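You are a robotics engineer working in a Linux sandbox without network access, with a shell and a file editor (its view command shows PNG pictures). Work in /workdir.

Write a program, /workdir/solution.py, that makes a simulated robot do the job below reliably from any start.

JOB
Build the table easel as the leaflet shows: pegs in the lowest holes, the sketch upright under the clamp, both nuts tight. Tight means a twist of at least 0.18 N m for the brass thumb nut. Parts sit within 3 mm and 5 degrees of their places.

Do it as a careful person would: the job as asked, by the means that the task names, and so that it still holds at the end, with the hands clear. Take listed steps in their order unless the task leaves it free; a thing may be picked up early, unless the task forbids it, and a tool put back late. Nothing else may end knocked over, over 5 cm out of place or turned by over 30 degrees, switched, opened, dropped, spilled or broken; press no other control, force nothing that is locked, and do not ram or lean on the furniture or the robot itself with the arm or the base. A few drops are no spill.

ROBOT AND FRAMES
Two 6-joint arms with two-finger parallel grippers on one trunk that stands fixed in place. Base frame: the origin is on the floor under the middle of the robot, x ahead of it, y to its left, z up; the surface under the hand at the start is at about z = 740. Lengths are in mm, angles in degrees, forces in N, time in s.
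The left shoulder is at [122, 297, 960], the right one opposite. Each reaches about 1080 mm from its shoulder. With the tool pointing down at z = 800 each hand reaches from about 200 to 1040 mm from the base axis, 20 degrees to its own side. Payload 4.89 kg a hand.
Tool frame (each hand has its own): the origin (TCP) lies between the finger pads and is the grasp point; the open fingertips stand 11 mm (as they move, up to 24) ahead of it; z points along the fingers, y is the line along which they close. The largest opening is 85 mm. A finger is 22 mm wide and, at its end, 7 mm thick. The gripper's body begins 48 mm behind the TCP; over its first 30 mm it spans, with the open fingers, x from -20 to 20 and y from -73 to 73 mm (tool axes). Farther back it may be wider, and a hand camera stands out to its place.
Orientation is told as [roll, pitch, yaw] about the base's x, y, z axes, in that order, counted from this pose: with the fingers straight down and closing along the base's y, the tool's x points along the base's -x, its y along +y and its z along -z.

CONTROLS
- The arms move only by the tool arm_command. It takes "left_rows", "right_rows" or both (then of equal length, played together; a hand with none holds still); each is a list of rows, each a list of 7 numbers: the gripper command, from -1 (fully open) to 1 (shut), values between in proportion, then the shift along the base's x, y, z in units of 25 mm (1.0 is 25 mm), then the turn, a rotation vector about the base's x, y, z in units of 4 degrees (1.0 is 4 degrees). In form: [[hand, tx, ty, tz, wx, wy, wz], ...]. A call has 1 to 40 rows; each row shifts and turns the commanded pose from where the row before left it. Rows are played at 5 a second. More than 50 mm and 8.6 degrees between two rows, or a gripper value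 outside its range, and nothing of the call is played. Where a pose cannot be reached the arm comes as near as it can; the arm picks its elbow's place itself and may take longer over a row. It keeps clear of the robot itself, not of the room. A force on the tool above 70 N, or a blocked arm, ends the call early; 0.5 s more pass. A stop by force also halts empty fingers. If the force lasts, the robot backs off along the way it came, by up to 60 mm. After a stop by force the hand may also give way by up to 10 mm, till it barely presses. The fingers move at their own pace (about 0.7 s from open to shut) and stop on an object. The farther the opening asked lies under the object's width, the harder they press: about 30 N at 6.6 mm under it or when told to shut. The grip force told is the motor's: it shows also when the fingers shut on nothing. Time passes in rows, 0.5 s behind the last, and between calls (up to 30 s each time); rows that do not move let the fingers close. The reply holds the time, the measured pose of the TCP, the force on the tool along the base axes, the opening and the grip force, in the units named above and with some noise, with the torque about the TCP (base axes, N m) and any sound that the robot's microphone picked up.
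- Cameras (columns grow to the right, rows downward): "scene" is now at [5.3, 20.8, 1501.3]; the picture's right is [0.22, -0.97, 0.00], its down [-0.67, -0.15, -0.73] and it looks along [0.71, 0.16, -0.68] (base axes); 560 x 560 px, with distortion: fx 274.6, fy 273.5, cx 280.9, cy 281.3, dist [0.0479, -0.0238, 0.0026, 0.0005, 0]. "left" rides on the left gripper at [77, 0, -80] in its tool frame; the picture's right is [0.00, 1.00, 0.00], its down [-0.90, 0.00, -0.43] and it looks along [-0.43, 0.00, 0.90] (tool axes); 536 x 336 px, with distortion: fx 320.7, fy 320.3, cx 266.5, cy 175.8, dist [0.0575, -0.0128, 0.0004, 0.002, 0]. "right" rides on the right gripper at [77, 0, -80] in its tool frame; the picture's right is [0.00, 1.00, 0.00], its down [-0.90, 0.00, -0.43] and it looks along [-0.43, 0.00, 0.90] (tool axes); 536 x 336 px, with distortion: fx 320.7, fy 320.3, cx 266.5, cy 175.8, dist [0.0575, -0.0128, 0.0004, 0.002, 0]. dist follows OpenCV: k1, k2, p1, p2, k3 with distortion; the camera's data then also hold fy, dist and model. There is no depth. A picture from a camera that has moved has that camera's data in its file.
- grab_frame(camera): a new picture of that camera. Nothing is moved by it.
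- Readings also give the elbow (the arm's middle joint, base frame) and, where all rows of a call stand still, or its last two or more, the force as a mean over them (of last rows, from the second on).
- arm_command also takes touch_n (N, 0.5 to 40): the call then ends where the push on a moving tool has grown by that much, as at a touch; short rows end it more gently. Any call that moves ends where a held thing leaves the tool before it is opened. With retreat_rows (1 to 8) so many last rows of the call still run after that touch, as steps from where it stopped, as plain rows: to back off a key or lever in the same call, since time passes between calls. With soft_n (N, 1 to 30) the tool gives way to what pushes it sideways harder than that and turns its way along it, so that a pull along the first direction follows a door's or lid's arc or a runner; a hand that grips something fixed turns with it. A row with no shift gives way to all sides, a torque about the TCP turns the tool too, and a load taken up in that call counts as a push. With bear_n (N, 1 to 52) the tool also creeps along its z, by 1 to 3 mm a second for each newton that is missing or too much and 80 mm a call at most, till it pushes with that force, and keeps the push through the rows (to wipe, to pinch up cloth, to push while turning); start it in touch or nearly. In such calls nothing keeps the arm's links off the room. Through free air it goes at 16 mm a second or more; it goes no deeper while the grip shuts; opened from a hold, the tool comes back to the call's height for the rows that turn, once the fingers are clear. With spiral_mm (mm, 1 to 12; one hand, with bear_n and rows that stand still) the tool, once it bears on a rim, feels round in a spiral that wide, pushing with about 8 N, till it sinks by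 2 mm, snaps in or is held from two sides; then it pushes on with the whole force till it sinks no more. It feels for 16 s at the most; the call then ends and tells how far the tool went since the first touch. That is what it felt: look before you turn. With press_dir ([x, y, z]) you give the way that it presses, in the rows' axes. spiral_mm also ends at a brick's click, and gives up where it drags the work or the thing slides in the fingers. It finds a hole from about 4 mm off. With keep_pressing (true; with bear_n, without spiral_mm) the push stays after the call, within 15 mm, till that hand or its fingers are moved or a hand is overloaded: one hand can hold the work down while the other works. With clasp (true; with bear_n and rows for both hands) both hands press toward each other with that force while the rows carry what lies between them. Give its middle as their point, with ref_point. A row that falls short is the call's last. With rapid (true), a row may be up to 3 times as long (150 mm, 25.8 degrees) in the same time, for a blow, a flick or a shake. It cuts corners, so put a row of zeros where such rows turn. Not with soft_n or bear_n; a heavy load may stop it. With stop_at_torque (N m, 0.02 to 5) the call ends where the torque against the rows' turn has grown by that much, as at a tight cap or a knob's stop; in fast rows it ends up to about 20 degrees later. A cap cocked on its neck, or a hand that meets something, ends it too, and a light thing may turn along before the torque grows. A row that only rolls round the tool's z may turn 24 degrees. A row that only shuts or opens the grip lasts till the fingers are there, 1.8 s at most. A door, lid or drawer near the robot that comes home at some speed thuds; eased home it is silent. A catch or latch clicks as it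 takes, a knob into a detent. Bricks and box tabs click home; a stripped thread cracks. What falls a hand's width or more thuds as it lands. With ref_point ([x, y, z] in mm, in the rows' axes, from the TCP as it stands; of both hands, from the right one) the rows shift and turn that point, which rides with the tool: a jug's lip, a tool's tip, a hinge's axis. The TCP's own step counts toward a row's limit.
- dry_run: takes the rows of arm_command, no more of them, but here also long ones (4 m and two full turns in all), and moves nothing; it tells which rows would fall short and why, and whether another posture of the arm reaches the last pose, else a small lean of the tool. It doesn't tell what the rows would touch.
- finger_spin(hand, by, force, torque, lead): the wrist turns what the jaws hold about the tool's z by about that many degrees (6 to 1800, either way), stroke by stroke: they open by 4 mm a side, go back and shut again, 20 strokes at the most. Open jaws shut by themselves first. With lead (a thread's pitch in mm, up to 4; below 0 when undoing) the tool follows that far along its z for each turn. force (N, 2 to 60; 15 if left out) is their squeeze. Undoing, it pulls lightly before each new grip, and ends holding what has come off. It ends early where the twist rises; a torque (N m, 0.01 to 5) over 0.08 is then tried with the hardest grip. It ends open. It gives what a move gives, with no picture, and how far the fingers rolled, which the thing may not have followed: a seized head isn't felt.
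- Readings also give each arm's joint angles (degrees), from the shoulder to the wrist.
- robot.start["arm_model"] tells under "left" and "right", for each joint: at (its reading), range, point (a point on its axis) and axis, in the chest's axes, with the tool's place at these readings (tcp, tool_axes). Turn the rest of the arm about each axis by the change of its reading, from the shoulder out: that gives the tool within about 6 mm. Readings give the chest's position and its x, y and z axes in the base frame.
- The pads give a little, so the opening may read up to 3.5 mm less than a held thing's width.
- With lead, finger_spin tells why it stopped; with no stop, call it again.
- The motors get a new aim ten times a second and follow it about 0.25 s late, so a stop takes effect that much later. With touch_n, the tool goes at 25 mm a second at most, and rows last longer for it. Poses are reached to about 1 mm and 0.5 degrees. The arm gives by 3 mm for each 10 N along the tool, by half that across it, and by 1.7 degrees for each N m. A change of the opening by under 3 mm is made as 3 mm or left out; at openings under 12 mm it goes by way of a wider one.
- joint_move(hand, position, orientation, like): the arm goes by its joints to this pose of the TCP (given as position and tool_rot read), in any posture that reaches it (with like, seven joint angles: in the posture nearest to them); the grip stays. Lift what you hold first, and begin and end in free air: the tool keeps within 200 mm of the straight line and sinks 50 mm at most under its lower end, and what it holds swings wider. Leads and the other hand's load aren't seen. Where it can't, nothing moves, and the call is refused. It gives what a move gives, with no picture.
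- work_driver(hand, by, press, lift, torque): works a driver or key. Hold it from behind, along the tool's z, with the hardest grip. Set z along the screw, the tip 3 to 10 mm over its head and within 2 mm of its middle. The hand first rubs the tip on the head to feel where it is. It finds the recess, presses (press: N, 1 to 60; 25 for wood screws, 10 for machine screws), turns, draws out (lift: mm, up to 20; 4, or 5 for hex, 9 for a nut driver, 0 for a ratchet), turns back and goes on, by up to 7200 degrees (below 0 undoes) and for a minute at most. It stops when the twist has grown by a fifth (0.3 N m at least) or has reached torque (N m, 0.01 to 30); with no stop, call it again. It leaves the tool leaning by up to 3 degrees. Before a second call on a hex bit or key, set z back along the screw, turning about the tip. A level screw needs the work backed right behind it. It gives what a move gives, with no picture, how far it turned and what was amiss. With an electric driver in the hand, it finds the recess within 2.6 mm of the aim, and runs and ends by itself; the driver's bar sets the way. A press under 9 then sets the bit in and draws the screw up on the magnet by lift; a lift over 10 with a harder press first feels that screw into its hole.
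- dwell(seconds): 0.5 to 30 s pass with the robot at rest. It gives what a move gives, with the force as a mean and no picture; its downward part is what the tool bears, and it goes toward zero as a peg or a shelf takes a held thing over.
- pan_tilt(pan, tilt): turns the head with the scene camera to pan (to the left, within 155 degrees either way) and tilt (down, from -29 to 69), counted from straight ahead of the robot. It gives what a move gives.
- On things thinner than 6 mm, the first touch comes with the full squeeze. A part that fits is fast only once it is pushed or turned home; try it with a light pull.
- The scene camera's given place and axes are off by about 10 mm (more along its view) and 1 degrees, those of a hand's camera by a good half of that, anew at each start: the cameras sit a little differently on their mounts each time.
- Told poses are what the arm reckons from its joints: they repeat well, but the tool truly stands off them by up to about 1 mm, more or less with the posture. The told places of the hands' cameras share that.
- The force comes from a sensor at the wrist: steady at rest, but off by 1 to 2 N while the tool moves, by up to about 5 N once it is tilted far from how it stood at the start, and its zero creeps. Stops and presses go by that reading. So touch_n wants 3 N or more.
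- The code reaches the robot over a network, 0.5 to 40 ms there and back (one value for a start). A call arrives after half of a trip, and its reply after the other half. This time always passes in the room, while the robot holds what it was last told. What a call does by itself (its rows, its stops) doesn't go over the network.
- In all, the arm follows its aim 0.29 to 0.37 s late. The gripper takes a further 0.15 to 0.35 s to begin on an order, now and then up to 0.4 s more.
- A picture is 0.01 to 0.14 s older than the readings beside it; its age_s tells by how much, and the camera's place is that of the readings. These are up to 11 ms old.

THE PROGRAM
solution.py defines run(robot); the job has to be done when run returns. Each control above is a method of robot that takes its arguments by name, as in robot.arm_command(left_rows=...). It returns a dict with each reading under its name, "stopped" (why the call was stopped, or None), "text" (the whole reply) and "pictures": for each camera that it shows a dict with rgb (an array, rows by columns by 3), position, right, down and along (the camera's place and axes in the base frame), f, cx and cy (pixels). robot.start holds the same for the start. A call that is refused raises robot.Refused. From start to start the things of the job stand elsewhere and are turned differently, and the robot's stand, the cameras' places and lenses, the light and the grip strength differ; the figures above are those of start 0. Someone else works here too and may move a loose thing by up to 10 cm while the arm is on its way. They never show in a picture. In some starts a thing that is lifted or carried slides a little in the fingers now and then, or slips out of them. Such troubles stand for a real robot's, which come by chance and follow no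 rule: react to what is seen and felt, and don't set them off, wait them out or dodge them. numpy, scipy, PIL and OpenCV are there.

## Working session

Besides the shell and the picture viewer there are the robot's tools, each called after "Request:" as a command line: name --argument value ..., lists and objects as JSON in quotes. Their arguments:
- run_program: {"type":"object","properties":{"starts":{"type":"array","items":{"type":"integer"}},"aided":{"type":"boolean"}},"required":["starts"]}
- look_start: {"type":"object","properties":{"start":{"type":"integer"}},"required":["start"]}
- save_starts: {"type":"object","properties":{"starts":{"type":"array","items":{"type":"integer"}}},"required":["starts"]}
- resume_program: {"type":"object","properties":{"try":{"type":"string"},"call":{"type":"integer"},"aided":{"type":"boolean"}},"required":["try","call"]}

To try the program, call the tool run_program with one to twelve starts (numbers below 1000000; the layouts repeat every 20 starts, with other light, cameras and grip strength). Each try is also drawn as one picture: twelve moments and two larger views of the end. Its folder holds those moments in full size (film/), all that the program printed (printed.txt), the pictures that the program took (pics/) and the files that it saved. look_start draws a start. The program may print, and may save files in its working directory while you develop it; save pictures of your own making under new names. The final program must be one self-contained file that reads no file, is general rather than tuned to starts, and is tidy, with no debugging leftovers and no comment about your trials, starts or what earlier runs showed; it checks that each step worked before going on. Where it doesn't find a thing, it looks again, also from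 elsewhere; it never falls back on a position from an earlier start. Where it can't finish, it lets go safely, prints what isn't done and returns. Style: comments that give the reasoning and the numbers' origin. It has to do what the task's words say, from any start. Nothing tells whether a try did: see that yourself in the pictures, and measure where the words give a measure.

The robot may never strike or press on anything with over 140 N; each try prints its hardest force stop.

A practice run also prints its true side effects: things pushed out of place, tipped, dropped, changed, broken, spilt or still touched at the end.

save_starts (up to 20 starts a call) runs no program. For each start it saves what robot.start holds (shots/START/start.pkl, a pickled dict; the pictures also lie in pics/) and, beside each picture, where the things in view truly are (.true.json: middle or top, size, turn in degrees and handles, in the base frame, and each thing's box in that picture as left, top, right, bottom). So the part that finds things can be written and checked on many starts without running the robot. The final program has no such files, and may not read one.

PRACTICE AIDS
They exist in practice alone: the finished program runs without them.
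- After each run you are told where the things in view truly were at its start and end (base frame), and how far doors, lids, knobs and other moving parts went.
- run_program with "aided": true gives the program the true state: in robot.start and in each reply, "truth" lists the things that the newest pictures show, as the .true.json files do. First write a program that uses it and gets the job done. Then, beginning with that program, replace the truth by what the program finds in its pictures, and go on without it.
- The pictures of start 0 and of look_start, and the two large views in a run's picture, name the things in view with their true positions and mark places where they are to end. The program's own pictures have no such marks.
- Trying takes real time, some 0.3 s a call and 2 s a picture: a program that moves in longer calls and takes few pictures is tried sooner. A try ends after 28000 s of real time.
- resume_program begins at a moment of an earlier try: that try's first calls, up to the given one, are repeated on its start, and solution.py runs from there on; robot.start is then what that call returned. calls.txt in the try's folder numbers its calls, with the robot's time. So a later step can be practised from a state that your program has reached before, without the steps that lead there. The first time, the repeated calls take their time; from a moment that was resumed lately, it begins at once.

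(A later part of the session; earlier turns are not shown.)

Request:
run_program --starts '[85,86,87,88,89,90,91,92,93,94,95,96]' --aided true

```text
start 85: the program ran to its end; ended at 1110 s after 465 calls; force stops 0; side effects: none; picture: runs/039_start85/film.png
truly, at the start (base frame, mm): easel base middle [932.0, 49.0, 770.0], turned -175.0 degrees; canvas ledge middle [689.0, 314.0, 749.0], turned -86.0 degrees; sketched canvas middle [866.0, -171.0, 811.0], turned -80.0 degrees; canvas clamp middle [839.0, 271.0, 749.0], turned -84.0 degrees; top rail middle [858.0, 476.0, 746.0], turned -99.0 degrees; steel water cup middle [735.0, 87.0, 765.0], turned 91.0 degrees; easel upright middle [583.0, 435.0, 748.0], turned -1.0 degrees; ledge peg middle [561.0, -305.0, 764.0], turned 68.0 degrees; brass washer middle [588.0, -53.0, 769.0], turned -105.0 degrees; easel upright middle [627.0, 383.0, 748.0], turned 1.0 degrees; ledge peg middle [698.0, -190.0, 764.0], turned -15.0 degrees; brass washer middle [574.0, -106.0, 769.0], turned -105.0 degrees; brass thumb nut middle [551.0, -177.0, 767.0], turned -105.0 degrees; brass thumb nut middle [605.0, -192.0, 767.0], turned -105.0 degrees; small parts block middle [593.0, -126.0, 754.0], turned -105.0 degrees; canvas holder middle [866.0, -171.0, 755.0], turned -80.0 degrees
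truly, at the end (base frame, mm): easel base middle [585.0, 130.0, 770.0], turned -80.0 degrees; canvas ledge middle [614.0, 135.0, 845.0], turned -80.0 degrees; sketched canvas middle [619.0, 133.0, 912.0], turned -80.0 degrees; canvas clamp middle [639.0, 139.0, 976.0], turned -80.0 degrees; top rail middle [653.0, 142.0, 998.0], turned 100.0 degrees; steel water cup middle [551.0, 40.0, 774.0], turned 11.0 degrees; easel upright middle [641.0, 79.0, 888.0], turned -80.0 degrees; ledge peg middle [614.0, 74.0, 831.0], turned -132.0 degrees; easel upright middle [620.0, 197.0, 888.0], turned -80.0 degrees; brass thumb nut middle [644.0, 201.0, 1014.0], turned -94.0 degrees; brass thumb nut middle [665.0, 83.0, 1014.0], turned -95.0 degrees
While fitting the ledge: the ledge is not where it was.
The easel is built.

start 86: the program ran to its end; ended at 1320 s after 558 calls; force stops 0; side effects: none; picture: runs/039_start86/film.png
truly, at the start (base frame, mm): easel base middle [816.0, 26.0, 770.0], turned -82.0 degrees; canvas ledge middle [752.0, 315.0, 749.0], turned -89.0 degrees; sketched canvas middle [828.0, -266.0, 811.0], turned -109.0 degrees; canvas clamp middle [822.0, 295.0, 749.0], turned -90.0 degrees; top rail middle [879.0, 314.0, 746.0], turned -90.0 degrees; steel water cup middle [669.0, 1.0, 765.0], turned -102.0 degrees; easel upright middle [575.0, 291.0, 748.0], turned 7.0 degrees; ledge peg middle [767.0, -135.0, 764.0], turned -99.0 degrees; brass washer middle [640.0, -261.0, 769.0], turned -90.0 degrees; easel upright middle [639.0, 329.0, 748.0], turned 5.0 degrees; ledge peg middle [695.0, -151.0, 764.0], turned 86.0 degrees; brass washer middle [640.0, -316.0, 769.0], turned -90.0 degrees; brass thumb nut middle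 [636.0, -391.0, 767.0], turned -90.0 degrees; brass thumb nut middle [692.0, -391.0, 767.0], turned -90.0 degrees; small parts block middle [664.0, -331.0, 754.0], turned -90.0 degrees; canvas holder middle [828.0, -266.0, 755.0], turned -109.0 degrees
truly, at the end (base frame, mm): easel base middle [616.0, 0.0, 770.0], turned -90.0 degrees; canvas ledge middle [646.0, 0.0, 846.0], turned -90.0 degrees; sketched canvas middle [651.0, 1.0, 912.0], turned -90.0 degrees; canvas clamp middle [672.0, 0.0, 976.0], turned -90.0 degrees; top rail middle [685.0, 0.0, 998.0], turned -91.0 degrees; steel water cup middle [566.0, -81.0, 774.0], turned 33.0 degrees; easel upright middle [663.0, 60.0, 888.0], turned -90.0 degrees; ledge peg middle [635.0, -60.0, 831.0], turned 89.0 degrees; easel upright middle [662.0, -59.0, 888.0], turned -90.0 degrees; brass thumb nut middle [688.0, 59.0, 1014.0], turned -18.0 degrees; brass thumb nut middle [687.0, -59.0, 1014.0], turned -98.0 degrees
While setting the base: the cup has slipped out of the fingers.
While fitting the ledge: the ledge has slipped out of the fingers.
While fitting the rail: the fingers did not close on the rail.
The easel is built.

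start 87: the program ran to its end; ended at 1193 s after 512 calls; force stops 0; side effects: none; picture: runs/039_start87/film.png
truly, at the start (base frame, mm): easel base middle [677.0, -16.0, 770.0], turned -66.0 degrees; canvas ledge middle [650.0, 279.0, 749.0], turned -86.0 degrees; sketched canvas middle [709.0, -315.0, 811.0], turned -109.0 degrees; canvas clamp middle [726.0, 270.0, 749.0], turned -90.0 degrees; top rail middle [802.0, 309.0, 746.0], turned -73.0 degrees; steel water cup middle [470.0, -336.0, 765.0], turned 32.0 degrees; easel upright middle [497.0, 214.0, 748.0], turned 9.0 degrees; ledge peg middle [833.0, -71.0, 764.0], turned 4.0 degrees; brass washer middle [553.0, -217.0, 769.0], turned -93.0 degrees; easel upright middle [581.0, 326.0, 748.0], turned -4.0 degrees; ledge peg middle [866.0, -226.0, 764.0], turned -84.0 degrees; brass washer middle [550.0, -272.0, 769.0], turned -93.0 degrees; brass thumb nut middle [543.0, -347.0, 767.0], turned -93.0 degrees; brass thumb nut middle [599.0, -349.0, 767.0], turned -93.0 degrees; small parts block middle [574.0, -288.0, 754.0], turned -93.0 degrees; canvas holder middle [709.0, -315.0, 755.0], turned -109.0 degrees
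truly, at the end (base frame, mm): easel base middle [606.0, -49.0, 770.0], turned -90.0 degrees; canvas ledge middle [635.0, -50.0, 845.0], turned -90.0 degrees; sketched canvas middle [641.0, -48.0, 912.0], turned -90.0 degrees; canvas clamp middle [661.0, -49.0, 976.0], turned -90.0 degrees; top rail middle [675.0, -50.0, 998.0], turned -90.0 degrees; steel water cup middle [556.0, -131.0, 774.0], turned -57.0 degrees; easel upright middle [652.0, -109.0, 888.0], turned -90.0 degrees; easel upright middle [652.0, 10.0, 888.0], turned -90.0 degrees; ledge peg middle [625.0, -109.0, 831.0], turned 85.0 degrees; brass thumb nut middle [677.0, 10.0, 1014.0], turned -75.0 degrees; brass thumb nut middle [677.0, -109.0, 1014.0], turned -106.0 degrees
While fitting the rail: the rail has slipped out of the fingers.
While fitting the rail: the rail sticks 4 mm short of its place.
The easel is built.

start 88: the program ran to its end; ended at 989 s after 411 calls; force stops 0; side effects: none; picture: runs/039_start88/film.png
truly, at the start (base frame, mm): easel base middle [692.0, -49.0, 770.0], turned 160.0 degrees; canvas ledge middle [723.0, 120.0, 749.0], turned 179.0 degrees; sketched canvas middle [800.0, -282.0, 811.0], turned -69.0 degrees; canvas clamp middle [715.0, 286.0, 749.0], turned -109.0 degrees; top rail middle [811.0, 295.0, 746.0], turned -85.0 degrees; steel water cup middle [491.0, 28.0, 765.0], turned -113.0 degrees; easel upright middle [476.0, 262.0, 748.0], turned 8.0 degrees; ledge peg middle [869.0, -120.0, 764.0], turned -12.0 degrees; brass washer middle [617.0, -220.0, 769.0], turned -96.0 degrees; easel upright middle [536.0, 330.0, 748.0], turned -1.0 degrees; ledge peg middle [522.0, -54.0, 764.0], turned 177.0 degrees; brass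 washer middle [611.0, -274.0, 769.0], turned -96.0 degrees; brass thumb nut middle [599.0, -349.0, 767.0], turned -96.0 degrees; brass thumb nut middle [654.0, -355.0, 767.0], turned -96.0 degrees; small parts block middle [633.0, -292.0, 754.0], turned -96.0 degrees; canvas holder middle [800.0, -282.0, 755.0], turned -69.0 degrees
truly, at the end (base frame, mm): easel base middle [622.0, -47.0, 770.0], turned -92.0 degrees; canvas ledge middle [652.0, -48.0, 845.0], turned -92.0 degrees; sketched canvas middle [657.0, -46.0, 912.0], turned -92.0 degrees; canvas clamp middle [678.0, -48.0, 976.0], turned -92.0 degrees; top rail middle [692.0, -49.0, 998.0], turned -92.0 degrees; steel water cup middle [569.0, -127.0, 774.0], turned 155.0 degrees; easel upright middle [671.0, 11.0, 888.0], turned -92.0 degrees; ledge peg middle [639.0, -107.0, 831.0], turned 86.0 degrees; easel upright middle [667.0, -108.0, 888.0], turned -92.0 degrees; brass thumb nut middle [696.0, 10.0, 1014.0], turned 133.0 degrees; brass thumb nut middle [692.0, -108.0, 1014.0], turned -97.0 degrees
The easel is built.

start 89: the program ran to its end; ended at 2114 s after 726 calls; force stops 0; side effects: ez nut0 on the floor; ez nut0 was dropped, not set down; ez nut1 was dropped, not set down; picture: runs/039_start89/film.png
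truly, at the start (base frame, mm): easel base middle [631.0, 122.0, 770.0], turned -179.0 degrees; canvas ledge middle [907.0, 143.0, 749.0], turned 162.0 degrees; sketched canvas middle [904.0, -28.0, 811.0], turned -100.0 degrees; canvas clamp middle [737.0, 431.0, 749.0], turned -78.0 degrees; top rail middle [846.0, 450.0, 746.0], turned -82.0 degrees; steel water cup middle [543.0, -47.0, 765.0], turned 104.0 degrees; easel upright middle [532.0, 382.0, 748.0], turned 5.0 degrees; ledge peg middle [534.0, 13.0, 764.0], turned 11.0 degrees; brass washer middle [633.0, -59.0, 769.0], turned -89.0 degrees; easel upright middle [656.0, 430.0, 748.0], turned 2.0 degrees; ledge peg middle [790.0, -22.0, 764.0], turned 148.0 degrees; brass washer middle [634.0, -114.0, 769.0], turned -89.0 degrees; brass thumb nut middle [631.0, -189.0, 767.0], turned -89.0 degrees; brass thumb nut middle [687.0, -188.0, 767.0], turned -89.0 degrees; small parts block middle [658.0, -128.0, 754.0], turned -89.0 degrees; canvas holder middle [904.0, -28.0, 755.0], turned -100.0 degrees
truly, at the end (base frame, mm): easel base middle [624.0, 119.0, 770.0], turned -66.0 degrees; canvas ledge middle [650.0, 132.0, 846.0], turned -66.0 degrees; sketched canvas middle [656.0, 133.0, 912.0], turned -66.0 degrees; canvas clamp middle [674.0, 142.0, 976.0], turned -66.0 degrees; top rail middle [687.0, 148.0, 998.0], turned 114.0 degrees; steel water cup middle [543.0, -47.0, 765.0], turned 104.0 degrees; easel upright middle [691.0, 84.0, 888.0], turned -66.0 degrees; ledge peg middle [617.0, 182.0, 831.0], turned 115.0 degrees; brass washer middle [664.0, 203.0, 1005.0], turned 2.0 degrees; easel upright middle [642.0, 193.0, 888.0], turned -66.0 degrees; ledge peg middle [665.0, 72.0, 831.0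], turned -61.0 degrees; brass washer middle [712.0, 93.0, 1005.0], turned -177.0 degrees; brass thumb nut middle [1111.0, 212.0, 754.0], turned 38.0 degrees
While fitting the nut: the nut has slipped out of the fingers.
While fitting the nut: the nut is not seen in its place.
While fitting the nut: the nut is not seen in its place.
While fitting the nut: the nut is not seen in its place.
While fitting the nut: no nut is in sight.
While fitting the nut: no nut is in sight.
Not done: fitting the nut; fitting the nut; fitting the cup.

start 90: the program ran to its end; ended at 1327 s after 636 calls; force stops 0; side effects: none; picture: runs/039_start90/film.png
truly, at the start (base frame, mm): easel base middle [947.0, 27.0, 770.0], turned -166.0 degrees; canvas ledge middle [679.0, 411.0, 749.0], turned -89.0 degrees; sketched canvas middle [806.0, -231.0, 811.0], turned -88.0 degrees; canvas clamp middle [777.0, 324.0, 749.0], turned -83.0 degrees; top rail middle [845.0, 370.0, 746.0], turned -90.0 degrees; steel water cup middle [663.0, -22.0, 765.0], turned -105.0 degrees; easel upright middle [577.0, 401.0, 748.0], turned 2.0 degrees; ledge peg middle [558.0, -217.0, 764.0], turned 132.0 degrees; brass washer middle [664.0, -142.0, 769.0], turned -100.0 degrees; easel upright middle [625.0, 399.0, 748.0], turned 0.0 degrees; ledge peg middle [599.0, 98.0, 764.0], turned 5.0 degrees; brass washer middle [654.0, -196.0, 769.0], turned -100.0 degrees; brass thumb nut middle [637.0, -269.0, 767.0], turned -100.0 degrees; brass thumb nut middle [692.0, -279.0, 767.0], turned -100.0 degrees; small parts block middle [675.0, -215.0, 754.0], turned -100.0 degrees; canvas holder middle [806.0, -231.0, 755.0], turned -88.0 degrees
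truly, at the end (base frame, mm): easel base middle [595.0, 81.0, 770.0], turned -90.0 degrees; canvas ledge middle [624.0, 80.0, 846.0], turned -90.0 degrees; sketched canvas middle [629.0, 80.0, 912.0], turned -90.0 degrees; canvas clamp middle [650.0, 80.0, 976.0], turned -90.0 degrees; top rail middle [664.0, 81.0, 998.0], turned 90.0 degrees; steel water cup middle [545.0, -2.0, 774.0], turned -102.0 degrees; easel upright middle [641.0, 21.0, 888.0], turned -90.0 degrees; ledge peg middle [614.0, 140.0, 831.0], turned 79.0 degrees; brass washer middle [665.0, 140.0, 1005.0], turned -155.0 degrees; easel upright middle [641.0, 140.0, 888.0], turned -90.0 degrees; ledge peg middle [614.0, 21.0, 831.0], turned -152.0 degrees; brass thumb nut middle [666.0, 140.0, 1014.0], turned -100.0 degrees; brass thumb nut middle [666.0, 21.0, 1014.0], turned -9.0 degrees
While fitting the upright: the upright has slipped out of the fingers.
While fitting the washer: the washer is not seen in its place.
While fitting the cup: the cup sticks 7 mm short of its place.
The easel is built.

start 91: the program ran to its end; ended at 1642 s after 819 calls; force stops 0; side effects: none; picture: runs/039_start91/film.png
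truly, at the start (base frame, mm): easel base middle [955.0, 42.0, 770.0], turned 179.0 degrees; canvas ledge middle [691.0, 379.0, 749.0], turned -96.0 degrees; sketched canvas middle [794.0, -204.0, 811.0], turned -75.0 degrees; canvas clamp middle [778.0, 351.0, 749.0], turned -84.0 degrees; top rail middle [849.0, 283.0, 746.0], turned -88.0 degrees; steel water cup middle [662.0, 98.0, 765.0], turned 145.0 degrees; easel upright middle [552.0, 381.0, 748.0], turned 14.0 degrees; ledge peg middle [736.0, 35.0, 764.0], turned -122.0 degrees; brass washer middle [632.0, -100.0, 769.0], turned -89.0 degrees; easel upright middle [627.0, 316.0, 748.0], turned 0.0 degrees; ledge peg middle [647.0, -314.0, 764.0], turned -147.0 degrees; brass washer middle [633.0, -155.0, 769.0], turned -89.0 degrees; brass thumb nut middle [631.0, -230.0, 767.0], turned -89.0 degrees; brass thumb nut middle [687.0, -229.0, 767.0], turned -89.0 degrees; small parts block middle [658.0, -170.0, 754.0], turned -89.0 degrees; canvas holder middle [794.0, -204.0, 755.0], turned -75.0 degrees
truly, at the end (base frame, mm): easel base middle [568.0, 109.0, 770.0], turned -90.0 degrees; canvas ledge middle [597.0, 109.0, 846.0], turned -90.0 degrees; sketched canvas middle [603.0, 109.0, 912.0], turned -90.0 degrees; canvas clamp middle [623.0, 109.0, 976.0], turned -90.0 degrees; top rail middle [637.0, 108.0, 998.0], turned 90.0 degrees; steel water cup middle [517.0, 26.0, 774.0], turned -150.0 degrees; easel upright middle [614.0, 49.0, 888.0], turned -90.0 degrees; ledge peg middle [587.0, 169.0, 831.0], turned -108.0 degrees; brass washer middle [638.0, 169.0, 1005.0], turned -160.0 degrees; easel upright middle [615.0, 168.0, 888.0], turned -91.0 degrees; ledge peg middle [587.0, 49.0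, 831.0], turned 75.0 degrees; brass thumb nut middle [639.0, 168.0, 1014.0], turned -109.0 degrees; brass thumb nut middle [639.0, 49.0, 1014.0], turned -131.0 degrees
While setting the base: the base has slipped out of the fingers.
While fitting the cup: the cup sticks 10 mm short of its place.
While fitting the cup: the cup sticks 9 mm short of its place.
While fitting the cup: the cup sticks 6 mm short of its place.
While fitting the cup: the cup has slipped out of the fingers.
The easel is built.

start 92: the program ran to its end; ended at 978 s after 413 calls; force stops 0; side effects: none; picture: runs/039_start92/film.png
truly, at the start (base frame, mm): easel base middle [748.0, 18.0, 770.0], turned 7.0 degrees; canvas ledge middle [592.0, 332.0, 749.0], turned -90.0 degrees; sketched canvas middle [746.0, -218.0, 811.0], turned -104.0 degrees; canvas clamp middle [673.0, 224.0, 749.0], turned -90.0 degrees; top rail middle [743.0, 278.0, 746.0], turned -96.0 degrees; steel water cup middle [557.0, 82.0, 765.0], turned -164.0 degrees; easel upright middle [450.0, 277.0, 748.0], turned -16.0 degrees; ledge peg middle [500.0, -10.0, 764.0], turned 25.0 degrees; brass washer middle [559.0, -226.0, 769.0], turned -98.0 degrees; easel upright middle [526.0, 324.0, 748.0], turned 0.0 degrees; ledge peg middle [431.0, -156.0, 764.0], turned 61.0 degrees; brass washer middle [551.0, -281.0, 769.0], turned -98.0 degrees; brass thumb nut middle [537.0, -354.0, 767.0], turned -98.0 degrees; brass thumb nut middle [593.0, -362.0, 767.0], turned -98.0 degrees; canvas holder middle [746.0, -218.0, 755.0], turned -104.0 degrees; small parts block middle [573.0, -299.0, 754.0], turned -98.0 degrees
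truly, at the end (base frame, mm): easel base middle [625.0, -41.0, 770.0], turned -120.0 degrees; canvas ledge middle [650.0, -55.0, 845.0], turned -120.0 degrees; sketched canvas middle [654.0, -58.0, 912.0], turned -120.0 degrees; canvas clamp middle [673.0, -68.0, 976.0], turned -120.0 degrees; top rail middle [685.0, -75.0, 998.0], turned -120.0 degrees; steel water cup middle [541.0, -88.0, 774.0], turned 106.0 degrees; easel upright middle [636.0, -116.0, 888.0], turned -120.0 degrees; easel upright middle [695.0, -12.0, 888.0], turned -120.0 degrees; ledge peg middle [612.0, -102.0, 831.0], turned 65.0 degrees; brass thumb nut middle [716.0, -24.0, 1014.0], turned 78.0 degrees; brass thumb nut middle [657.0, -128.0, 1014.0], turned -125.0 degrees
The easel is built.

start 93: the program ran to its end; ended at 1149 s after 495 calls; force stops 0; side effects: none; picture: runs/039_start93/film.png
truly, at the start (base frame, mm): easel base middle [719.0, 50.0, 770.0], turned -93.0 degrees; canvas ledge middle [753.0, 339.0, 749.0], turned -86.0 degrees; sketched canvas middle [884.0, -173.0, 811.0], turned -107.0 degrees; canvas clamp middle [826.0, 320.0, 749.0], turned -90.0 degrees; top rail middle [906.0, 344.0, 746.0], turned -77.0 degrees; steel water cup middle [584.0, -39.0, 765.0], turned -134.0 degrees; easel upright middle [599.0, 361.0, 748.0], turned 8.0 degrees; ledge peg middle [916.0, -47.0, 764.0], turned -69.0 degrees; brass washer middle [670.0, -146.0, 769.0], turned -96.0 degrees; easel upright middle [678.0, 324.0, 748.0], turned 3.0 degrees; ledge peg middle [693.0, -359.0, 764.0], turned 126.0 degrees; brass washer middle [664.0, -200.0, 769.0], turned -96.0 degrees; brass thumb nut middle [651.0, -274.0, 767.0], turned -96.0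 degrees; brass thumb nut middle [707.0, -280.0, 767.0], turned -96.0 degrees; small parts block middle [686.0, -218.0, 754.0], turned -96.0 degrees
truly, at the end (base frame, mm): easel base middle [615.0, 29.0, 770.0], turned -90.0 degrees; canvas ledge middle [644.0, 29.0, 846.0], turned -90.0 degrees; sketched canvas middle [650.0, 30.0, 912.0], turned -90.0 degrees; canvas clamp middle [670.0, 29.0, 976.0], turned -90.0 degrees; top rail middle [684.0, 29.0, 998.0], turned 90.0 degrees; steel water cup middle [565.0, -53.0, 774.0], turned -163.0 degrees; easel upright middle [661.0, -31.0, 888.0], turned -90.0 degrees; ledge peg middle [634.0, 89.0, 831.0], turned 139.0 degrees; easel upright middle [662.0, 89.0, 888.0], turned -91.0 degrees; ledge peg middle [634.0, -31.0, 831.0], turned -84.0 degrees; brass thumb nut middle [686.0, -31.0, 1014.0], turned 130.0 degrees; brass thumb nut middle [686.0, 89.0, 1014.0], turned 166.0 degrees
While fitting the nut: the nut met something on the way down.
The easel is built.

start 94: the program ran to its end; ended at 1105 s after 420 calls; force stops 0; side effects: none; picture: runs/039_start94/film.png
truly, at the start (base frame, mm): easel base middle [650.0, 87.0, 770.0], turned -92.0 degrees; canvas ledge middle [590.0, 346.0, 749.0], turned -88.0 degrees; sketched canvas middle [666.0, -290.0, 811.0], turned -109.0 degrees; canvas clamp middle [675.0, 341.0, 749.0], turned -100.0 degrees; top rail middle [761.0, 340.0, 746.0], turned -96.0 degrees; steel water cup middle [472.0, 29.0, 765.0], turned -60.0 degrees; easel upright middle [452.0, 242.0, 748.0], turned 11.0 degrees; ledge peg middle [813.0, -24.0, 764.0], turned -92.0 degrees; brass washer middle [500.0, -222.0, 769.0], turned -93.0 degrees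; easel upright middle [526.0, 317.0, 748.0], turned -3.0 degrees; ledge peg middle [866.0, -50.0, 764.0], turned 180.0 degrees; brass washer middle [497.0, -277.0, 769.0], turned -93.0 degrees; brass thumb nut middle [489.0, -351.0, 767.0], turned -93.0 degrees; brass thumb nut middle [545.0, -354.0, 767.0], turned -93.0 degrees; small parts block middle [520.0, -293.0, 754.0], turned -93.0 degrees; canvas holder middle [666.0, -290.0, 755.0], turned -109.0 degrees
truly, at the end (base frame, mm): easel base middle [606.0, -49.0, 770.0], turned -90.0 degrees; canvas ledge middle [635.0, -50.0, 845.0], turned -90.0 degrees; sketched canvas middle [641.0, -50.0, 912.0], turned -90.0 degrees; canvas clamp middle [661.0, -49.0, 976.0], turned -90.0 degrees; top rail middle [675.0, -50.0, 998.0], turned 90.0 degrees; steel water cup middle [556.0, -131.0, 774.0], turned -151.0 degrees; easel upright middle [652.0, -109.0, 888.0], turned -90.0 degrees; brass washer middle [677.0, 10.0, 1005.0], turned -162.0 degrees; easel upright middle [653.0, 10.0, 888.0], turned -90.0 degrees; ledge peg middle [625.0, -109.0, 831.0], turned -90.0 degrees; brass thumb nut middle [678.0, 10.0, 1014.0], turned -132.0 degrees; brass thumb nut middle [677.0, -109.0, 1015.0], turned -98.0 degrees; small parts block middle [520.0, -293.0, 754.0], turned -93.0 degrees
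Not done: a nut is not tight.

start 95: the program ran to its end; ended at 1028 s after 420 calls; force stops 0; side effects: none; picture: runs/039_start95/film.png
truly, at the start (base frame, mm): easel base middle [676.0, 118.0, 770.0], turned -71.0 degrees; canvas ledge middle [693.0, 437.0, 749.0], turned -87.0 degrees; sketched canvas middle [792.0, -144.0, 811.0], turned -85.0 degrees; canvas clamp middle [815.0, 360.0, 749.0], turned 85.0 degrees; top rail middle [940.0, 123.0, 746.0], turned -45.0 degrees; steel water cup middle [518.0, -251.0, 765.0], turned 14.0 degrees; easel upright middle [522.0, 402.0, 748.0], turned 1.0 degrees; ledge peg middle [989.0, -20.0, 764.0], turned -85.0 degrees; brass washer middle [641.0, -70.0, 769.0], turned -94.0 degrees; easel upright middle [613.0, 445.0, 748.0], turned 10.0 degrees; ledge peg middle [603.0, -283.0, 764.0], turned 20.0 degrees; brass washer middle [637.0, -124.0, 769.0], turned -94.0 degrees; brass thumb nut middle [628.0, -199.0, 767.0], turned -94.0 degrees; brass thumb nut middle [684.0, -203.0, 767.0], turned -94.0 degrees; small parts block middle [660.0, -141.0, 754.0], turned -94.0 degrees; canvas holder middle [792.0, -144.0, 755.0], turned -85.0 degrees
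truly, at the end (base frame, mm): easel base middle [595.0, 131.0, 770.0], turned -80.0 degrees; canvas ledge middle [624.0, 136.0, 846.0], turned -80.0 degrees; sketched canvas middle [628.0, 135.0, 913.0], turned -80.0 degrees; canvas clamp middle [650.0, 141.0, 976.0], turned -80.0 degrees; top rail middle [664.0, 143.0, 998.0], turned 100.0 degrees; steel water cup middle [561.0, 42.0, 774.0], turned -7.0 degrees; easel upright middle [652.0, 81.0, 888.0], turned -80.0 degrees; easel upright middle [631.0, 198.0, 888.0], turned -80.0 degrees; ledge peg middle [603.0, 194.0, 831.0], turned -77.0 degrees; brass thumb nut middle [655.0, 203.0, 1014.0], turned -90.0 degrees; brass thumb nut middle [676.0, 85.0, 1014.0], turned -88.0 degrees
The easel is built.

start 96: the program ran to its end; ended at 967 s after 415 calls; force stops 0; side effects: none; picture: runs/039_start96/film.png
truly, at the start (base frame, mm): easel base middle [609.0, 91.0, 770.0], turned -171.0 degrees; canvas ledge middle [645.0, 326.0, 749.0], turned -94.0 degrees; sketched canvas middle [872.0, -110.0, 811.0], turned -106.0 degrees; canvas clamp middle [735.0, 363.0, 749.0], turned -86.0 degrees; top rail middle [795.0, 320.0, 746.0], turned -90.0 degrees; steel water cup middle [671.0, -60.0, 765.0], turned -176.0 degrees; easel upright middle [515.0, 378.0, 748.0], turned -3.0 degrees; ledge peg middle [477.0, -33.0, 764.0], turned -153.0 degrees; brass washer middle [571.0, -164.0, 769.0], turned -86.0 degrees; easel upright middle [568.0, 365.0, 748.0], turned -3.0 degrees; ledge peg middle [611.0, -65.0, 764.0], turned -133.0 degrees; brass washer middle [575.0, -219.0, 769.0], turned -86.0 degrees; brass thumb nut middle [576.0, -294.0, 767.0], turned -86.0 degrees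; brass thumb nut middle [631.0, -290.0, 767.0], turned -86.0 degrees; small parts block middle [599.0, -232.0, 754.0], turned -86.0 degrees; easel leaflet middle [964.0, 261.0, 873.0], turned -101.0 degrees
truly, at the end (base frame, mm): easel base middle [565.0, 80.0, 770.0], turned -70.0 degrees; canvas ledge middle [593.0, 90.0, 845.0], turned -70.0 degrees; sketched canvas middle [598.0, 92.0, 912.0], turned -70.0 degrees; canvas clamp middle [617.0, 99.0, 976.0], turned -70.0 degrees; top rail middle [631.0, 104.0, 998.0], turned 110.0 degrees; steel water cup middle [546.0, -14.0, 774.0], turned 116.0 degrees; easel upright middle [630.0, 40.0, 888.0], turned -70.0 degrees; ledge peg middle [562.0, 142.0, 831.0], turned 115.0 degrees; easel upright middle [589.0, 152.0, 888.0], turned -70.0 degrees; ledge peg middle [604.0, 30.0, 831.0], turned 83.0 degrees; brass thumb nut middle [612.0, 160.0, 1014.0], turned -78.0 degrees; brass thumb nut middle [653.0, 48.0, 1014.0], turned -106.0 degrees
The easel is built.
```

```bash
cd /workdir/runs; f(){ grep -v "  found\|  seat \|arrived" $1 | sed -e 's/; the commanded pose[^"]*"*//; s/  */ /g' | cut -c1-150; }; f 039_start89/log.txt | sed -n '/checkpoint 13/,$p' | head -150
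```

```text
 593.5 == checkpoint 13
 593.5 take nut left merit -1.9 cost 0.0 opening 48
 600.5 sight nut [ 0.11 0.41 0.22 -0. 0. -0. ] 0.86
 603.4 down [-0.27 -0.2 -0.47 0.1 0.2 0.02] [0.5 0. 0.7] None 
 605.3 shut [-0.17 -0.2 -0.57 0.1 0.2 0.02] 26.90 29.70 [0.35 0.15 0.76]
 607.0 # left ['stopped in row 5 (left hand): the held thing left the tool'] [0.35 0.15 0.76] 26.90
 607.0 TROUBLE the nut has slipped out of the fingers 
 665.9 hunt nut 0.82 [ 687.23 -188.17 767.93] 5
 665.9 close 0.88 [ 687.08 -187.97 767.56] tilt 0.00
 685.9 hunt nut 0.82 [ 629.29 -186.42 767.93] 5
 685.9 close 0.87 [ 629.06 -186.41 767.63] tilt 0.00
 685.9 == checkpoint 113
 685.9 take nut left merit -1.9 cost 0.0 opening 48
 699.5 sight nut [-0.21 0.23 0.42 -0. -0. -0.01] 0.88
 702.5 down [ 0.54 -0.32 0.22 -0.2 -0.3 -0.05] [0.6 0.7 0.2] None 
 704.1 shut [ 0.54 -0.32 0.22 -0.2 -0.3 -0.05] 26.90 29.50 [0.78 0.45 0.61]
 710.8 in hand [-0.43 0.04 0. -0. -0. 0. ] 0.89
 710.8 easel [ 0. 0.12 0.89 -0. -0. -0.26] 0.46
 710.8 mate [-0.08 -0.26 0.03 0.06 -0.08 -0.01] 0.46 top [-0.39 -0.5 0.03]
 718.5 in hand [-0.41 0.04 0.04 -0. -0. 0. ] 0.89
 718.5 mate [-0.05 -0.1 -0.05 -0.02 -0.06 -0. ] 0.37 top [-0.68 -0.52 -0.02]
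 720.2 in hand [-0.4 0.06 0.03 -0. -0. 0. ] 0.90
 720.2 mate [-0.04 -0.11 -0.02 -0.05 -0.04 -0. ] 0.30 top [-0.87 -0.46 -0.04]
 725.8 [ 0.63 -0.28 10.36 0.2 -0.09 -0.02] [0. 0. 0.] [0. 0. 0.] 26.90
 726.6 [ 0.86 0.28 7.51 0.2 -0.09 -0.02] [0.24 0.31 1.28] [-0.09 0.05 0.02] 26.90
 727.4 [ 0.95 0.21 7.39 0.3 -0.18 -0.03] [0.25 0.19 4.82] [-0.02 0.04 -0. ] 26.90
 748.9 # left ['heard: thud, thud, thud', 'fingers rolled: 90.0', 'strokes: 2', 'stopped: the grip shut on nothing'] [2. 1.1 4.8] 26.90
 748.9 spin 1800 5.19 0.00 [0.99 0.71 1.57] [-0.11 0.15 0.03]
 751.0 # left ['fingers rolled: 0.0', 'strokes: 0', 'stopped: the jaws are shut, and hold nothing'] [0.99 0.71 1.57] 0.00
 751.0 spin -360 5.20 0.00 [0.95 0.65 0.59] [-0.11 0.16 0.04]
 753.1 # left ['fingers rolled: 0.0', 'strokes: 0', 'stopped: the jaws are shut, and hold nothing'] [0.95 0.65 0.59] 0.00
 753.1 spin 1800 5.20 0.00 [0.96 0.67 0.56] [-0.13 0.15 0.04]
 755.2 # left ['fingers rolled: 0.0', 'strokes: 0', 'stopped: the jaws are shut, and hold nothing'] [0.96 0.67 0.56] 0.00
 755.2 spin -360 5.20 0.00 [0.96 0.69 0.55] [-0.05 0.14 0.02]
 757.4 # left ['fingers rolled: 0.0', 'strokes: 0', 'stopped: the jaws are shut, and hold nothing'] [0.96 0.69 0.55] 0.00
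 757.4 spin 1800 5.20 0.00 [0.94 0.7 0.55] [-0.08 0.13 0.04]
 759.5 # left ['fingers rolled: 0.0', 'strokes: 0', 'stopped: the jaws are shut, and hold nothing'] [0.94 0.7 0.55] 0.00
 759.5 spin -360 5.20 0.00 [0.91 0.73 0.54] [-0.08 0.11 0.03]
 761.6 # left ['fingers rolled: 0.0', 'strokes: 0', 'stopped: the jaws are shut, and hold nothing'] [0.91 0.73 0.54] 0.00
 761.6 spin 1800 5.20 0.00 [0.92 0.7 0.5 ] [-0.09 0.14 0.03]
 763.7 # left ['fingers rolled: 0.0', 'strokes: 0', 'stopped: the jaws are shut, and hold nothing'] [0.92 0.7 0.5 ] 0.00
 763.7 spin -360 5.20 0.00 [0.92 0.68 0.53] [-0.08 0.13 0.04]
 766.7 result [-0.45 -0.6 -0.56 0.07 -0. -0. ] 0.25 [0.25, 0.14, 0.14]
 779.1 result [-0.26 1.49 -4.01 0.22 -0.07 0. ] 0.28 [0.28, 0.27, 0.26]
 779.1 TROUBLE the nut is not seen in its place 
 831.7 hunt nut 0.84 [ 687.56 -188.02 767.93] 5
 831.7 close 0.85 [ 687.06 -188. 767.65] tilt 0.00
 849.4 hunt nut 0.33 [1124.27 228.31 772.77] 1
 849.4 == checkpoint 213
 852.3 result [-1.36 0.11 0.09 0.03 -0.03 -0. ] 0.36 [0.36, 0.34, 0.37]
 865.1 result [ 1.54 1.04 -4.67 0.03 0. 0. ] 0.29 [0.29, 0.25, 0.27]
 865.1 take nut left merit -2.6 cost 0.0 opening 48
 869.4 sight nut [ 0.13 0.07 0.25 0. -0. -0. ] 0.83
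 872.5 down [-0.93 0.09 -0.83 0.3 0. 0.04] [0.7 0.3 0.1] None 
 874.3 shut [-0.93 0.09 -0.93 0.3 0. 0.04] 26.90 30.00 [0.87 0.21 0.46]
 881.2 in hand [-0.26 0.02 0.05 -0. 0. -0. ] 0.87
 881.2 easel [-0.61 1.31 0.91 -0. -0. -0.18] 0.49
 881.2 mate [ 0.17 -0.64 0.14 0.66 0.18 0. ] 0.24 top [-0.03 -3.6 0.08]
 888.9 in hand [-0.33 0.03 0.06 -0. -0. -0. ] 0.87
 888.9 mate [ 0.13 -0.06 -0.03 0.07 0.13 0. ] 0.23 top [ 0.58 -3.92 0.05]
 890.0 in hand [-0.33 0.03 0.06 -0. -0. -0. ] 0.89
 890.0 mate [-0.14 -0.08 -0.03 0.08 -0.15 -0. ] 0.16 top [-0.11 -4.31 0.01]
 895.6 [ 0.1 0.38 10.03 0.11 -0.11 0.4 ] [0. 0. 0.] [0. 0. 0.] 26.90
 896.4 [-0.17 -0.25 7.46 0.01 -0.11 0.4 ] [ 0.46 -0.24 0.15] [0.04 0.07 0. ] 26.90
 897.4 [-0.09 0.1 6.91 0.11 -0.11 0.4 ] [0.58 0.15 4.52] [-0.08 0.05 0.01] 26.90
 919.3 # left ['heard: thud', 'fingers rolled: 180.0', 'strokes: 2', 'stopped: the grip shut on nothing'] [2.1 0.7 4.1] 26.90
 919.3 spin 1800 3.83 0.00 [1.18 0.65 1.7 ] [-0.1 0.18 0.04]
 959.9 # left ['fingers rolled: -130.0', 'strokes: 5', 'stopped: it turns too hard, or the strokes slip, at about 0.07 N m'] [1.18 0.65 1.7 ] 0.00
 959.9 spin -360 0.87 12.70 [ 0.85 0.32 -0.03] [-0.07 0.12 0.02]
1023.2 # left ['fingers rolled: 1050.0', 'strokes: 7'] [ 0.85 0.32 -0.03] 12.70
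1023.2 spin 1800 0.43 12.70 [1.14 0.8 0.68] [-0.12 0.17 0.02]
1084.5 # left ['fingers rolled: 900.0', 'strokes: 6'] [1.14 0.8 0.68] 12.70
1084.5 spin 1800 0.01 12.70 [0.84 0.05 0.21] [-0.02 0.1 0.03]
1144.8 # left ['fingers rolled: 900.0', 'strokes: 6'] [0.84 0.05 0.21] 12.70
1144.8 spin 1800 -0.29 12.70 [1.53 0.02 0.11] [-0.01 0.18 0.02]
1204.8 # left ['fingers rolled: 900.0', 'strokes: 6'] [1.53 0.02 0.11] 12.70
1204.8 spin 1800 -0.88 12.70 [1.69 0.48 0.1 ] [-0.09 0.23 0.04]
1265.1 # left ['fingers rolled: 900.0', 'strokes: 6'] [1.69 0.48 0.1 ] 12.70
1265.1 spin 1800 -1.53 12.70 [1.07 0.47 0.21] [-0.11 0.16 0.03]
1325.8 # left ['fingers rolled: 900.0', 'strokes: 6'] [1.07 0.47 0.21] 12.70
1325.8 spin 1800 -1.85 12.70 [1.46 0.33 0.06] [-0.1 0.13 0.03]
1328.9 result [ 0.05 -0.72 -0.34 0.02 -0.02 0. ] 0.24 [0.24, 0.23, 0.18]
1343.9 result [-1.26 -1.11 1.53 0.08 -0.03 0. ] 0.21 [0.21, 0.17, 0.16]
1343.9 TROUBLE the nut is not seen in its place 
1402.4 hunt nut 0.73 [879.67 251.67 747.93] 4
1402.4 close 0.81 [879.47 251.89 747.51] tilt 0.00
1426.2 hunt nut 0.38 [907.92 19.74 752.77] 3
1426.2 close 0.22 [914.54 14.33 772.63] tilt 90.00
1442.4 hunt nut 0.33 [1130.6 144.06 752.77] 1
1442.4 == checkpoint 313
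1445.3 result [-0.88 0.07 0.8 0.05 -0.06 -0. ] 0.27 [0.27, 0.29, 0.35]
1458.2 result [ 0.06 0.85 -4.71 -0.23 0. 0. ] 0.36 [0.36, 0.29, 0.28]
1458.2 take nut left merit 0.0 cost 0.0 opening 48
1462.3 sight nut [-0.15 -0.4 0.39 0. -0. -0. ] 0.85
1465.4 down [-0.06 -0.47 -0.13 -0.5 0.1 -0.06] [1.5 0.3 0.4] None 
1467.2 shut [-0.06 -0.47 -0.03 -0.4 0.1 -0.06] 26.40 29.50 [1.37 0.24 0.54]
1473.2 in hand [ 0.03 0.05 0.12 0. -0.01 -0. ] 0.90
1473.2 easel [-0.29 -0.17 0.31 -0. -0. 0.2 ] 0.61
1473.2 mate [-0.04 0.21 -0.02 -0.2 -0.03 0. ] 0.44 top [-0.26 -3.33 0. ]
1475.0 in hand [ 0.02 0.06 0.11 0. -0.01 -0. ] 0.90
1475.0 mate [ 0.03 -0.03 0.04 0.06 0.07 0. ] 0.34 top [ 0.04 -3.59 0.04]
1476.9 in hand [ 0.03 0.04 0.12 0. -0.01 -0. ] 0.90
1476.9 mate [-0.07 0.08 0.01 -0.15 -0.12 -0. ] 0.28 top [-0.46 -2.95 0.06]
1482.5 [ 0.44 0.14 8.98 0.26 0.16 -0.15] [0. 0. 0.] [0. 0. 0.] 26.40
1483.3 [ 0.43 0.93 7.3 0.26 0.16 -0.15] [0.16 0.14 1.15] [-0.04 0.01 0.02] 26.40
1484.1 [ 0.41 0.72 7.04 0.4 0.12 -0.16] [0.24 0.25 6.58] [-0.04 0. 0.03] 26.40
1505.1 # left ['heard: thud', 'fingers rolled: 120.0', 'strokes: 2', 'stopped: the grip shut on nothing'] [3. 0.8 6.2] 26.40
1505.1 spin 1800 5.61 0.00 [1.75 0.85 1.31] [-0.08 0.19 0.03]
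1556.1 # left ['fingers rolled: -360.0', 'strokes: 5'] [1.75 0.85 1.31] 0.00
1556.1 spin -360 2.64 12.70 [ 1.38 0.72 -0.02] [-0.09 0.23 0.04]
1623.5 # left ['fingers rolled: 901.0', 'strokes: 8'] [ 1.38 0.72 -0.02] 12.70
1623.5 spin 1800 2.11 12.70 [ 1.42 0.8 -0.09] [-0.12 0.21 0.05]
1684.2 # left ['fingers rolled: 900.0', 'strokes: 6'] [ 1.42 0.8 -0.09] 12.70
1684.2 spin 1800 1.61 12.70 [1.46 0.48 0. ] [-0.05 0.19 0.02]
1744.2 # left ['fingers rolled: 900.0', 'strokes: 6'] [1.46 0.48 0. ] 12.70
1744.2 spin 1800 0.74 12.70 [1.44 0.54 0.03] [-0.1 0.19 0.05]
1805.4 # left ['fingers rolled: 900.0', 'strokes: 6'] [1.44 0.54 0.03] 12.70
1805.4 spin 1800 0.46 12.70 [1.72 0.77 0.02] [-0.15 0.26 0.04]
1866.4 # left ['fingers rolled: 900.0', 'strokes: 6'] [1.72 0.77 0.02] 12.70
1866.4 spin 1800 0.29 12.70 [1.8 0.8 0.37] [-0.1 0.25 0.03]
1926.8 # left ['fingers rolled: 900.0', 'strokes: 6'] [1.8 0.8 0.37] 12.70
1926.8 spin 1800 -0.69 12.70 [1.79 0.89 0.65] [-0.13 0.25 0.05]
1929.8 result [ 0.83 -0.01 -2.04 -0. 0.03 0. ] 0.30 [0.3, 0.18, 0.25]
1944.8 result [ 0.74 -0.33 -2.79 0.18 -0.04 0. ] 0.31 [0.31, 0.24, 0.19]
1944.8 TROUBLE the nut is not seen in its place 
2011.4 hunt nut 0.40 [1089.62 211.27 772.77] 1
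2019.6 hunt nut 0.36 [1105.63 -133.15 767.93] 1
2028.1 hunt nut 0.35 [1141.09 167.79 747.93] 1
2028.1 == checkpoint 413
2030.8 result [-0.06 0.12 -0.67 0. 0.03 -0. ] 0.37 [0.37, 0.29, 0.26]
2043.6 result [ 1.37 0.33 -3.24 0.12 0.01 0. ] 0.32 [0.32, 0.27, 0.27]
2043.6 TROUBLE no nut is in sight 
2094.3 hunt nut 0.59 [1096.07 218.22 772.77] 1
2094.3 == checkpoint 513
2097.1 result [-0.5 0.03 0.29 0.05 0.01 -0. ] 0.38 [0.38, 0.33, 0.35]
2109.9 result [ 1.82 0.44 -3.86 0.1 0.02 0. ] 0.32 [0.32, 0.27, 0.27]
2109.9 TROUBLE no nut is in sight 
```

```bash
cd /workdir/runs; f(){ grep -v "  found\|  seat \|arrived" $1 | sed -e 's/; the commanded pose[^"]*"*//; s/  */ /g' | cut -c1-190; }; f 039_start94/log.txt | sed -n '/checkpoint 13/,/checkpoint 15/p' | head -90
```

```text
 565.0 == checkpoint 13
 565.0 take nut right merit -1.1 cost 0.0 opening 48
 571.6 sight nut [-0.75 0.09 0.34 -0. -0. -0. ] 0.86
 574.7 down [-0.11 0.63 0.64 0.3 -0.4 -0.08] [-0.3 0.4 0.2] None 
 576.4 shut [-0.11 0.63 0.54 0.3 -0.4 -0.08] 26.70 36.20 [0.04 0.08 0.41]
 583.1 in hand [-0.55 0.01 0.02 -0. 0. -0. ] 0.89
 583.1 easel [-0.75 -0.29 -0.59 0. -0. 0.24] 0.55
 583.1 mate [ 0.27 -0.24 -0.04 -0.03 0.25 -0. ] 0.65 top [ 1.21 -0.14 -0.04]
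 585.0 in hand [-0.54 0.01 0.04 -0. 0. -0. ] 0.92
 585.0 mate [0.13 0.38 0.08 0.15 0.04 0. ] 0.81 top [ 1.5 -0.31 0.04]
 587.0 in hand [-0.55 0.01 0.02 -0. 0. -0. ] 0.89
 587.0 mate [-0.1 0.23 0.06 0.06 0.02 -0. ] 0.81 top [ 1.48 -0.32 0.1 ]
 593.0 [-0.33 -0.05 9.67 -0.21 0.11 -0.12] [0. 0. 0.] [0. 0. 0.] 26.70
 593.8 [-0.47 0.14 7.28 -0.31 0.11 -0.13] [-0.48 -0.16 -1.51] [-0.01 -0.1 0.01] 26.70
 594.7 [-0.12 -0.3 6.75 -0.21 0.21 -0.11] [-0.79 0.57 2.73] [-0.09 -0.14 0.01] 26.70
 595.6 [ 0.16 -0.54 6.67 -0.11 0.21 -0.11] [-0.49 0.25 7.94] [-0.04 -0.1 0.01] 26.70
 661.1 # right ['fingers rolled: 910.0', 'strokes: 6'] [ 1.7 -0.4 8.1] 26.70
 661.1 spin 1800 3.83 40.90 [ 0.2 -0.35 -0.53] [ 0.05 0.04 -0.01]
 726.6 # right ['fingers rolled: 900.0', 'strokes: 6'] [ 0.2 -0.35 -0.53] 40.90
 726.6 spin 1800 1.71 40.30 [-0.43 -0.72 -0.32] [ 0.14 -0.04 -0.01]
 772.9 # right ['fingers rolled: 361.0', 'strokes: 5', 'stopped: the twist at the wrist rose to the torque asked for'] [-0.43 -0.72 -0.32] 40.30
 772.9 spin 1800 0.85 39.90 [0.02 0. 0.16] [0.03 0.06 0.01]
 775.4 result [ 1.36 0.12 1.79 0.17 0.19 -0. ] 0.84 [0.84, 0.85, 0.36]
 775.4 == checkpoint 14
 775.4 take nut right merit 0.0 cost 0.0 opening 48
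 781.6 sight nut [-0.56 0.27 0.41 -0. -0. -0. ] 0.92
 784.5 down [ 0.01 0.94 0.31 -0.2 0. -0.08] [0.2 0.2 0.3] None 
 786.4 shut [ 0.01 0.94 0.41 0. 0. -0.08] 26.70 35.90 [-0.27 -0.26 0.74]
 791.9 in hand [-0.26 -0.02 0.06 -0. -0. -0. ] 0.86
 791.9 easel [-2.06 1.27 0.34 -0. -0. -0.75] 0.81
 791.9 mate [ 0.08 0.14 0. -0.15 0.08 -0. ] 0.76 top [0.37 0.7 0. ]
 793.7 in hand [-0.27 0.01 0.06 -0. -0. -0. ] 0.86
 793.7 mate [-0.03 0.01 -0.01 0. -0.03 -0. ] 0.79 top [ 0.22 0.71 -0.01]
 795.5 in hand [-0.28 -0. 0.07 -0. -0. -0. ] 0.89
 795.5 mate [-0.02 0.01 -0.15 0.02 -0.02 0. ] 0.80 top [ 0.11 0.65 -0.16]
 801.3 [-0.42 -0.23 9.88 -0.14 -0.12 0.09] [0. 0. 0.] [0. 0. 0.] 26.70
 802.2 [ 0.69 0.25 7.94 -0.14 -0.12 0.09] [0.1 0.06 0.22] [-0.02 -0. -0.02] 26.70
 803.1 [ 0.4 -0.24 6.51 -0.04 -0.12 0.09] [-0.03 0.59 3.27] [-0.04 -0.06 -0.01] 26.70
 867.9 # right ['fingers rolled: 950.0', 'strokes: 6'] [ 1.1 -0.4 2.9] 26.70
 867.9 spin 1800 4.80 39.60 [-0.25 -0.46 -0.5 ] [ 0.08 -0.07 -0.03]
 933.5 # right ['fingers rolled: 900.0', 'strokes: 6'] [-0.25 -0.46 -0.5 ] 39.60
 933.5 spin 1800 3.49 40.90 [-0.16 -0.39 -0.07] [ 0.11 0.02 -0.04]
 971.1 # right ['fingers rolled: 303.0', 'strokes: 4', 'stopped: the twist at the wrist rose to the torque asked for'] [-0.16 -0.39 -0.07] 40.90
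 971.1 spin 1800 3.34 40.30 [ 0.25 -0.44 -0.03] [ 0.04 0.01 -0.03]
 985.0 # right ['fingers rolled: 0.0', 'strokes: 2', 'stopped: the twist at the wrist rose to the torque asked for'] [ 0.25 -0.44 -0.03] 40.30
 985.0 spin -360 3.56 39.30 [-0.21 -0.38 0. ] [ 0.06 -0.02 -0.01]
 997.3 # right ['fingers rolled: 0.0', 'strokes: 2', 'stopped: the twist at the wrist rose to the torque asked for'] [-0.21 -0.38 0. ] 39.30
 997.3 spin 1800 3.64 39.30 [ 0.38 -0.04 0.2 ] [ 0. 0.01 -0.04]
1011.0 # right ['fingers rolled: 0.0', 'strokes: 2', 'stopped: the twist at the wrist rose to the torque asked for'] [ 0.38 -0.04 0.2 ] 39.30
1011.0 spin -360 3.95 39.30 [ 0.1 -0.08 -0.47] [-0.01 0. 0.01]
1024.2 # right ['fingers rolled: 0.0', 'strokes: 2', 'stopped: the twist at the wrist rose to the torque asked for'] [ 0.1 -0.08 -0.47] 39.30
1024.2 spin 1800 4.07 39.30 [-0.16 -0.31 -0.06] [-0.01 -0.04 0.02]
1060.4 # right ['fingers rolled: -360.0', 'strokes: 4'] [-0.16 -0.31 -0.06] 39.30
1060.4 spin -360 5.35 39.30 [ 0.02 -0.07 0.17] [ 0.07 -0.02 -0.03]
1063.0 result [ 0.35 0.06 1.49 0.21 -0.44 -0. ] 0.75 [0.75, 0.77, 0.35]
1063.0 AGAIN 1.49 False
1065.8 # right ['right hand out of reach, approached as far as the arm can: row 10 (row 10: joint 6 at its end (1 is at the shoulder); short by 2.0 mm and 6.0 degrees)'] [-0.4 0.1 -0.6] 39.3
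1068.2 result [ 0.14 0.22 1.75 0.27 -0.48 -0. ] 0.74 [0.74, 0.77, 0.32]
1068.2 AGAIN 1.75 False
1071.1 # right ['right hand out of reach, approached as far as the arm can: row 10 (row 10: joint 6 at its end (1 is at the shoulder); short by 1.0 mm and 6.0 degrees)'] [ 0.2 0.4 -0.3] 39.3
1073.5 result [ 0.04 0.2 1.44 0.18 -0.48 -0. ] 0.74 [0.74, 0.8, 0.36]
1073.5 == checkpoint 15
```

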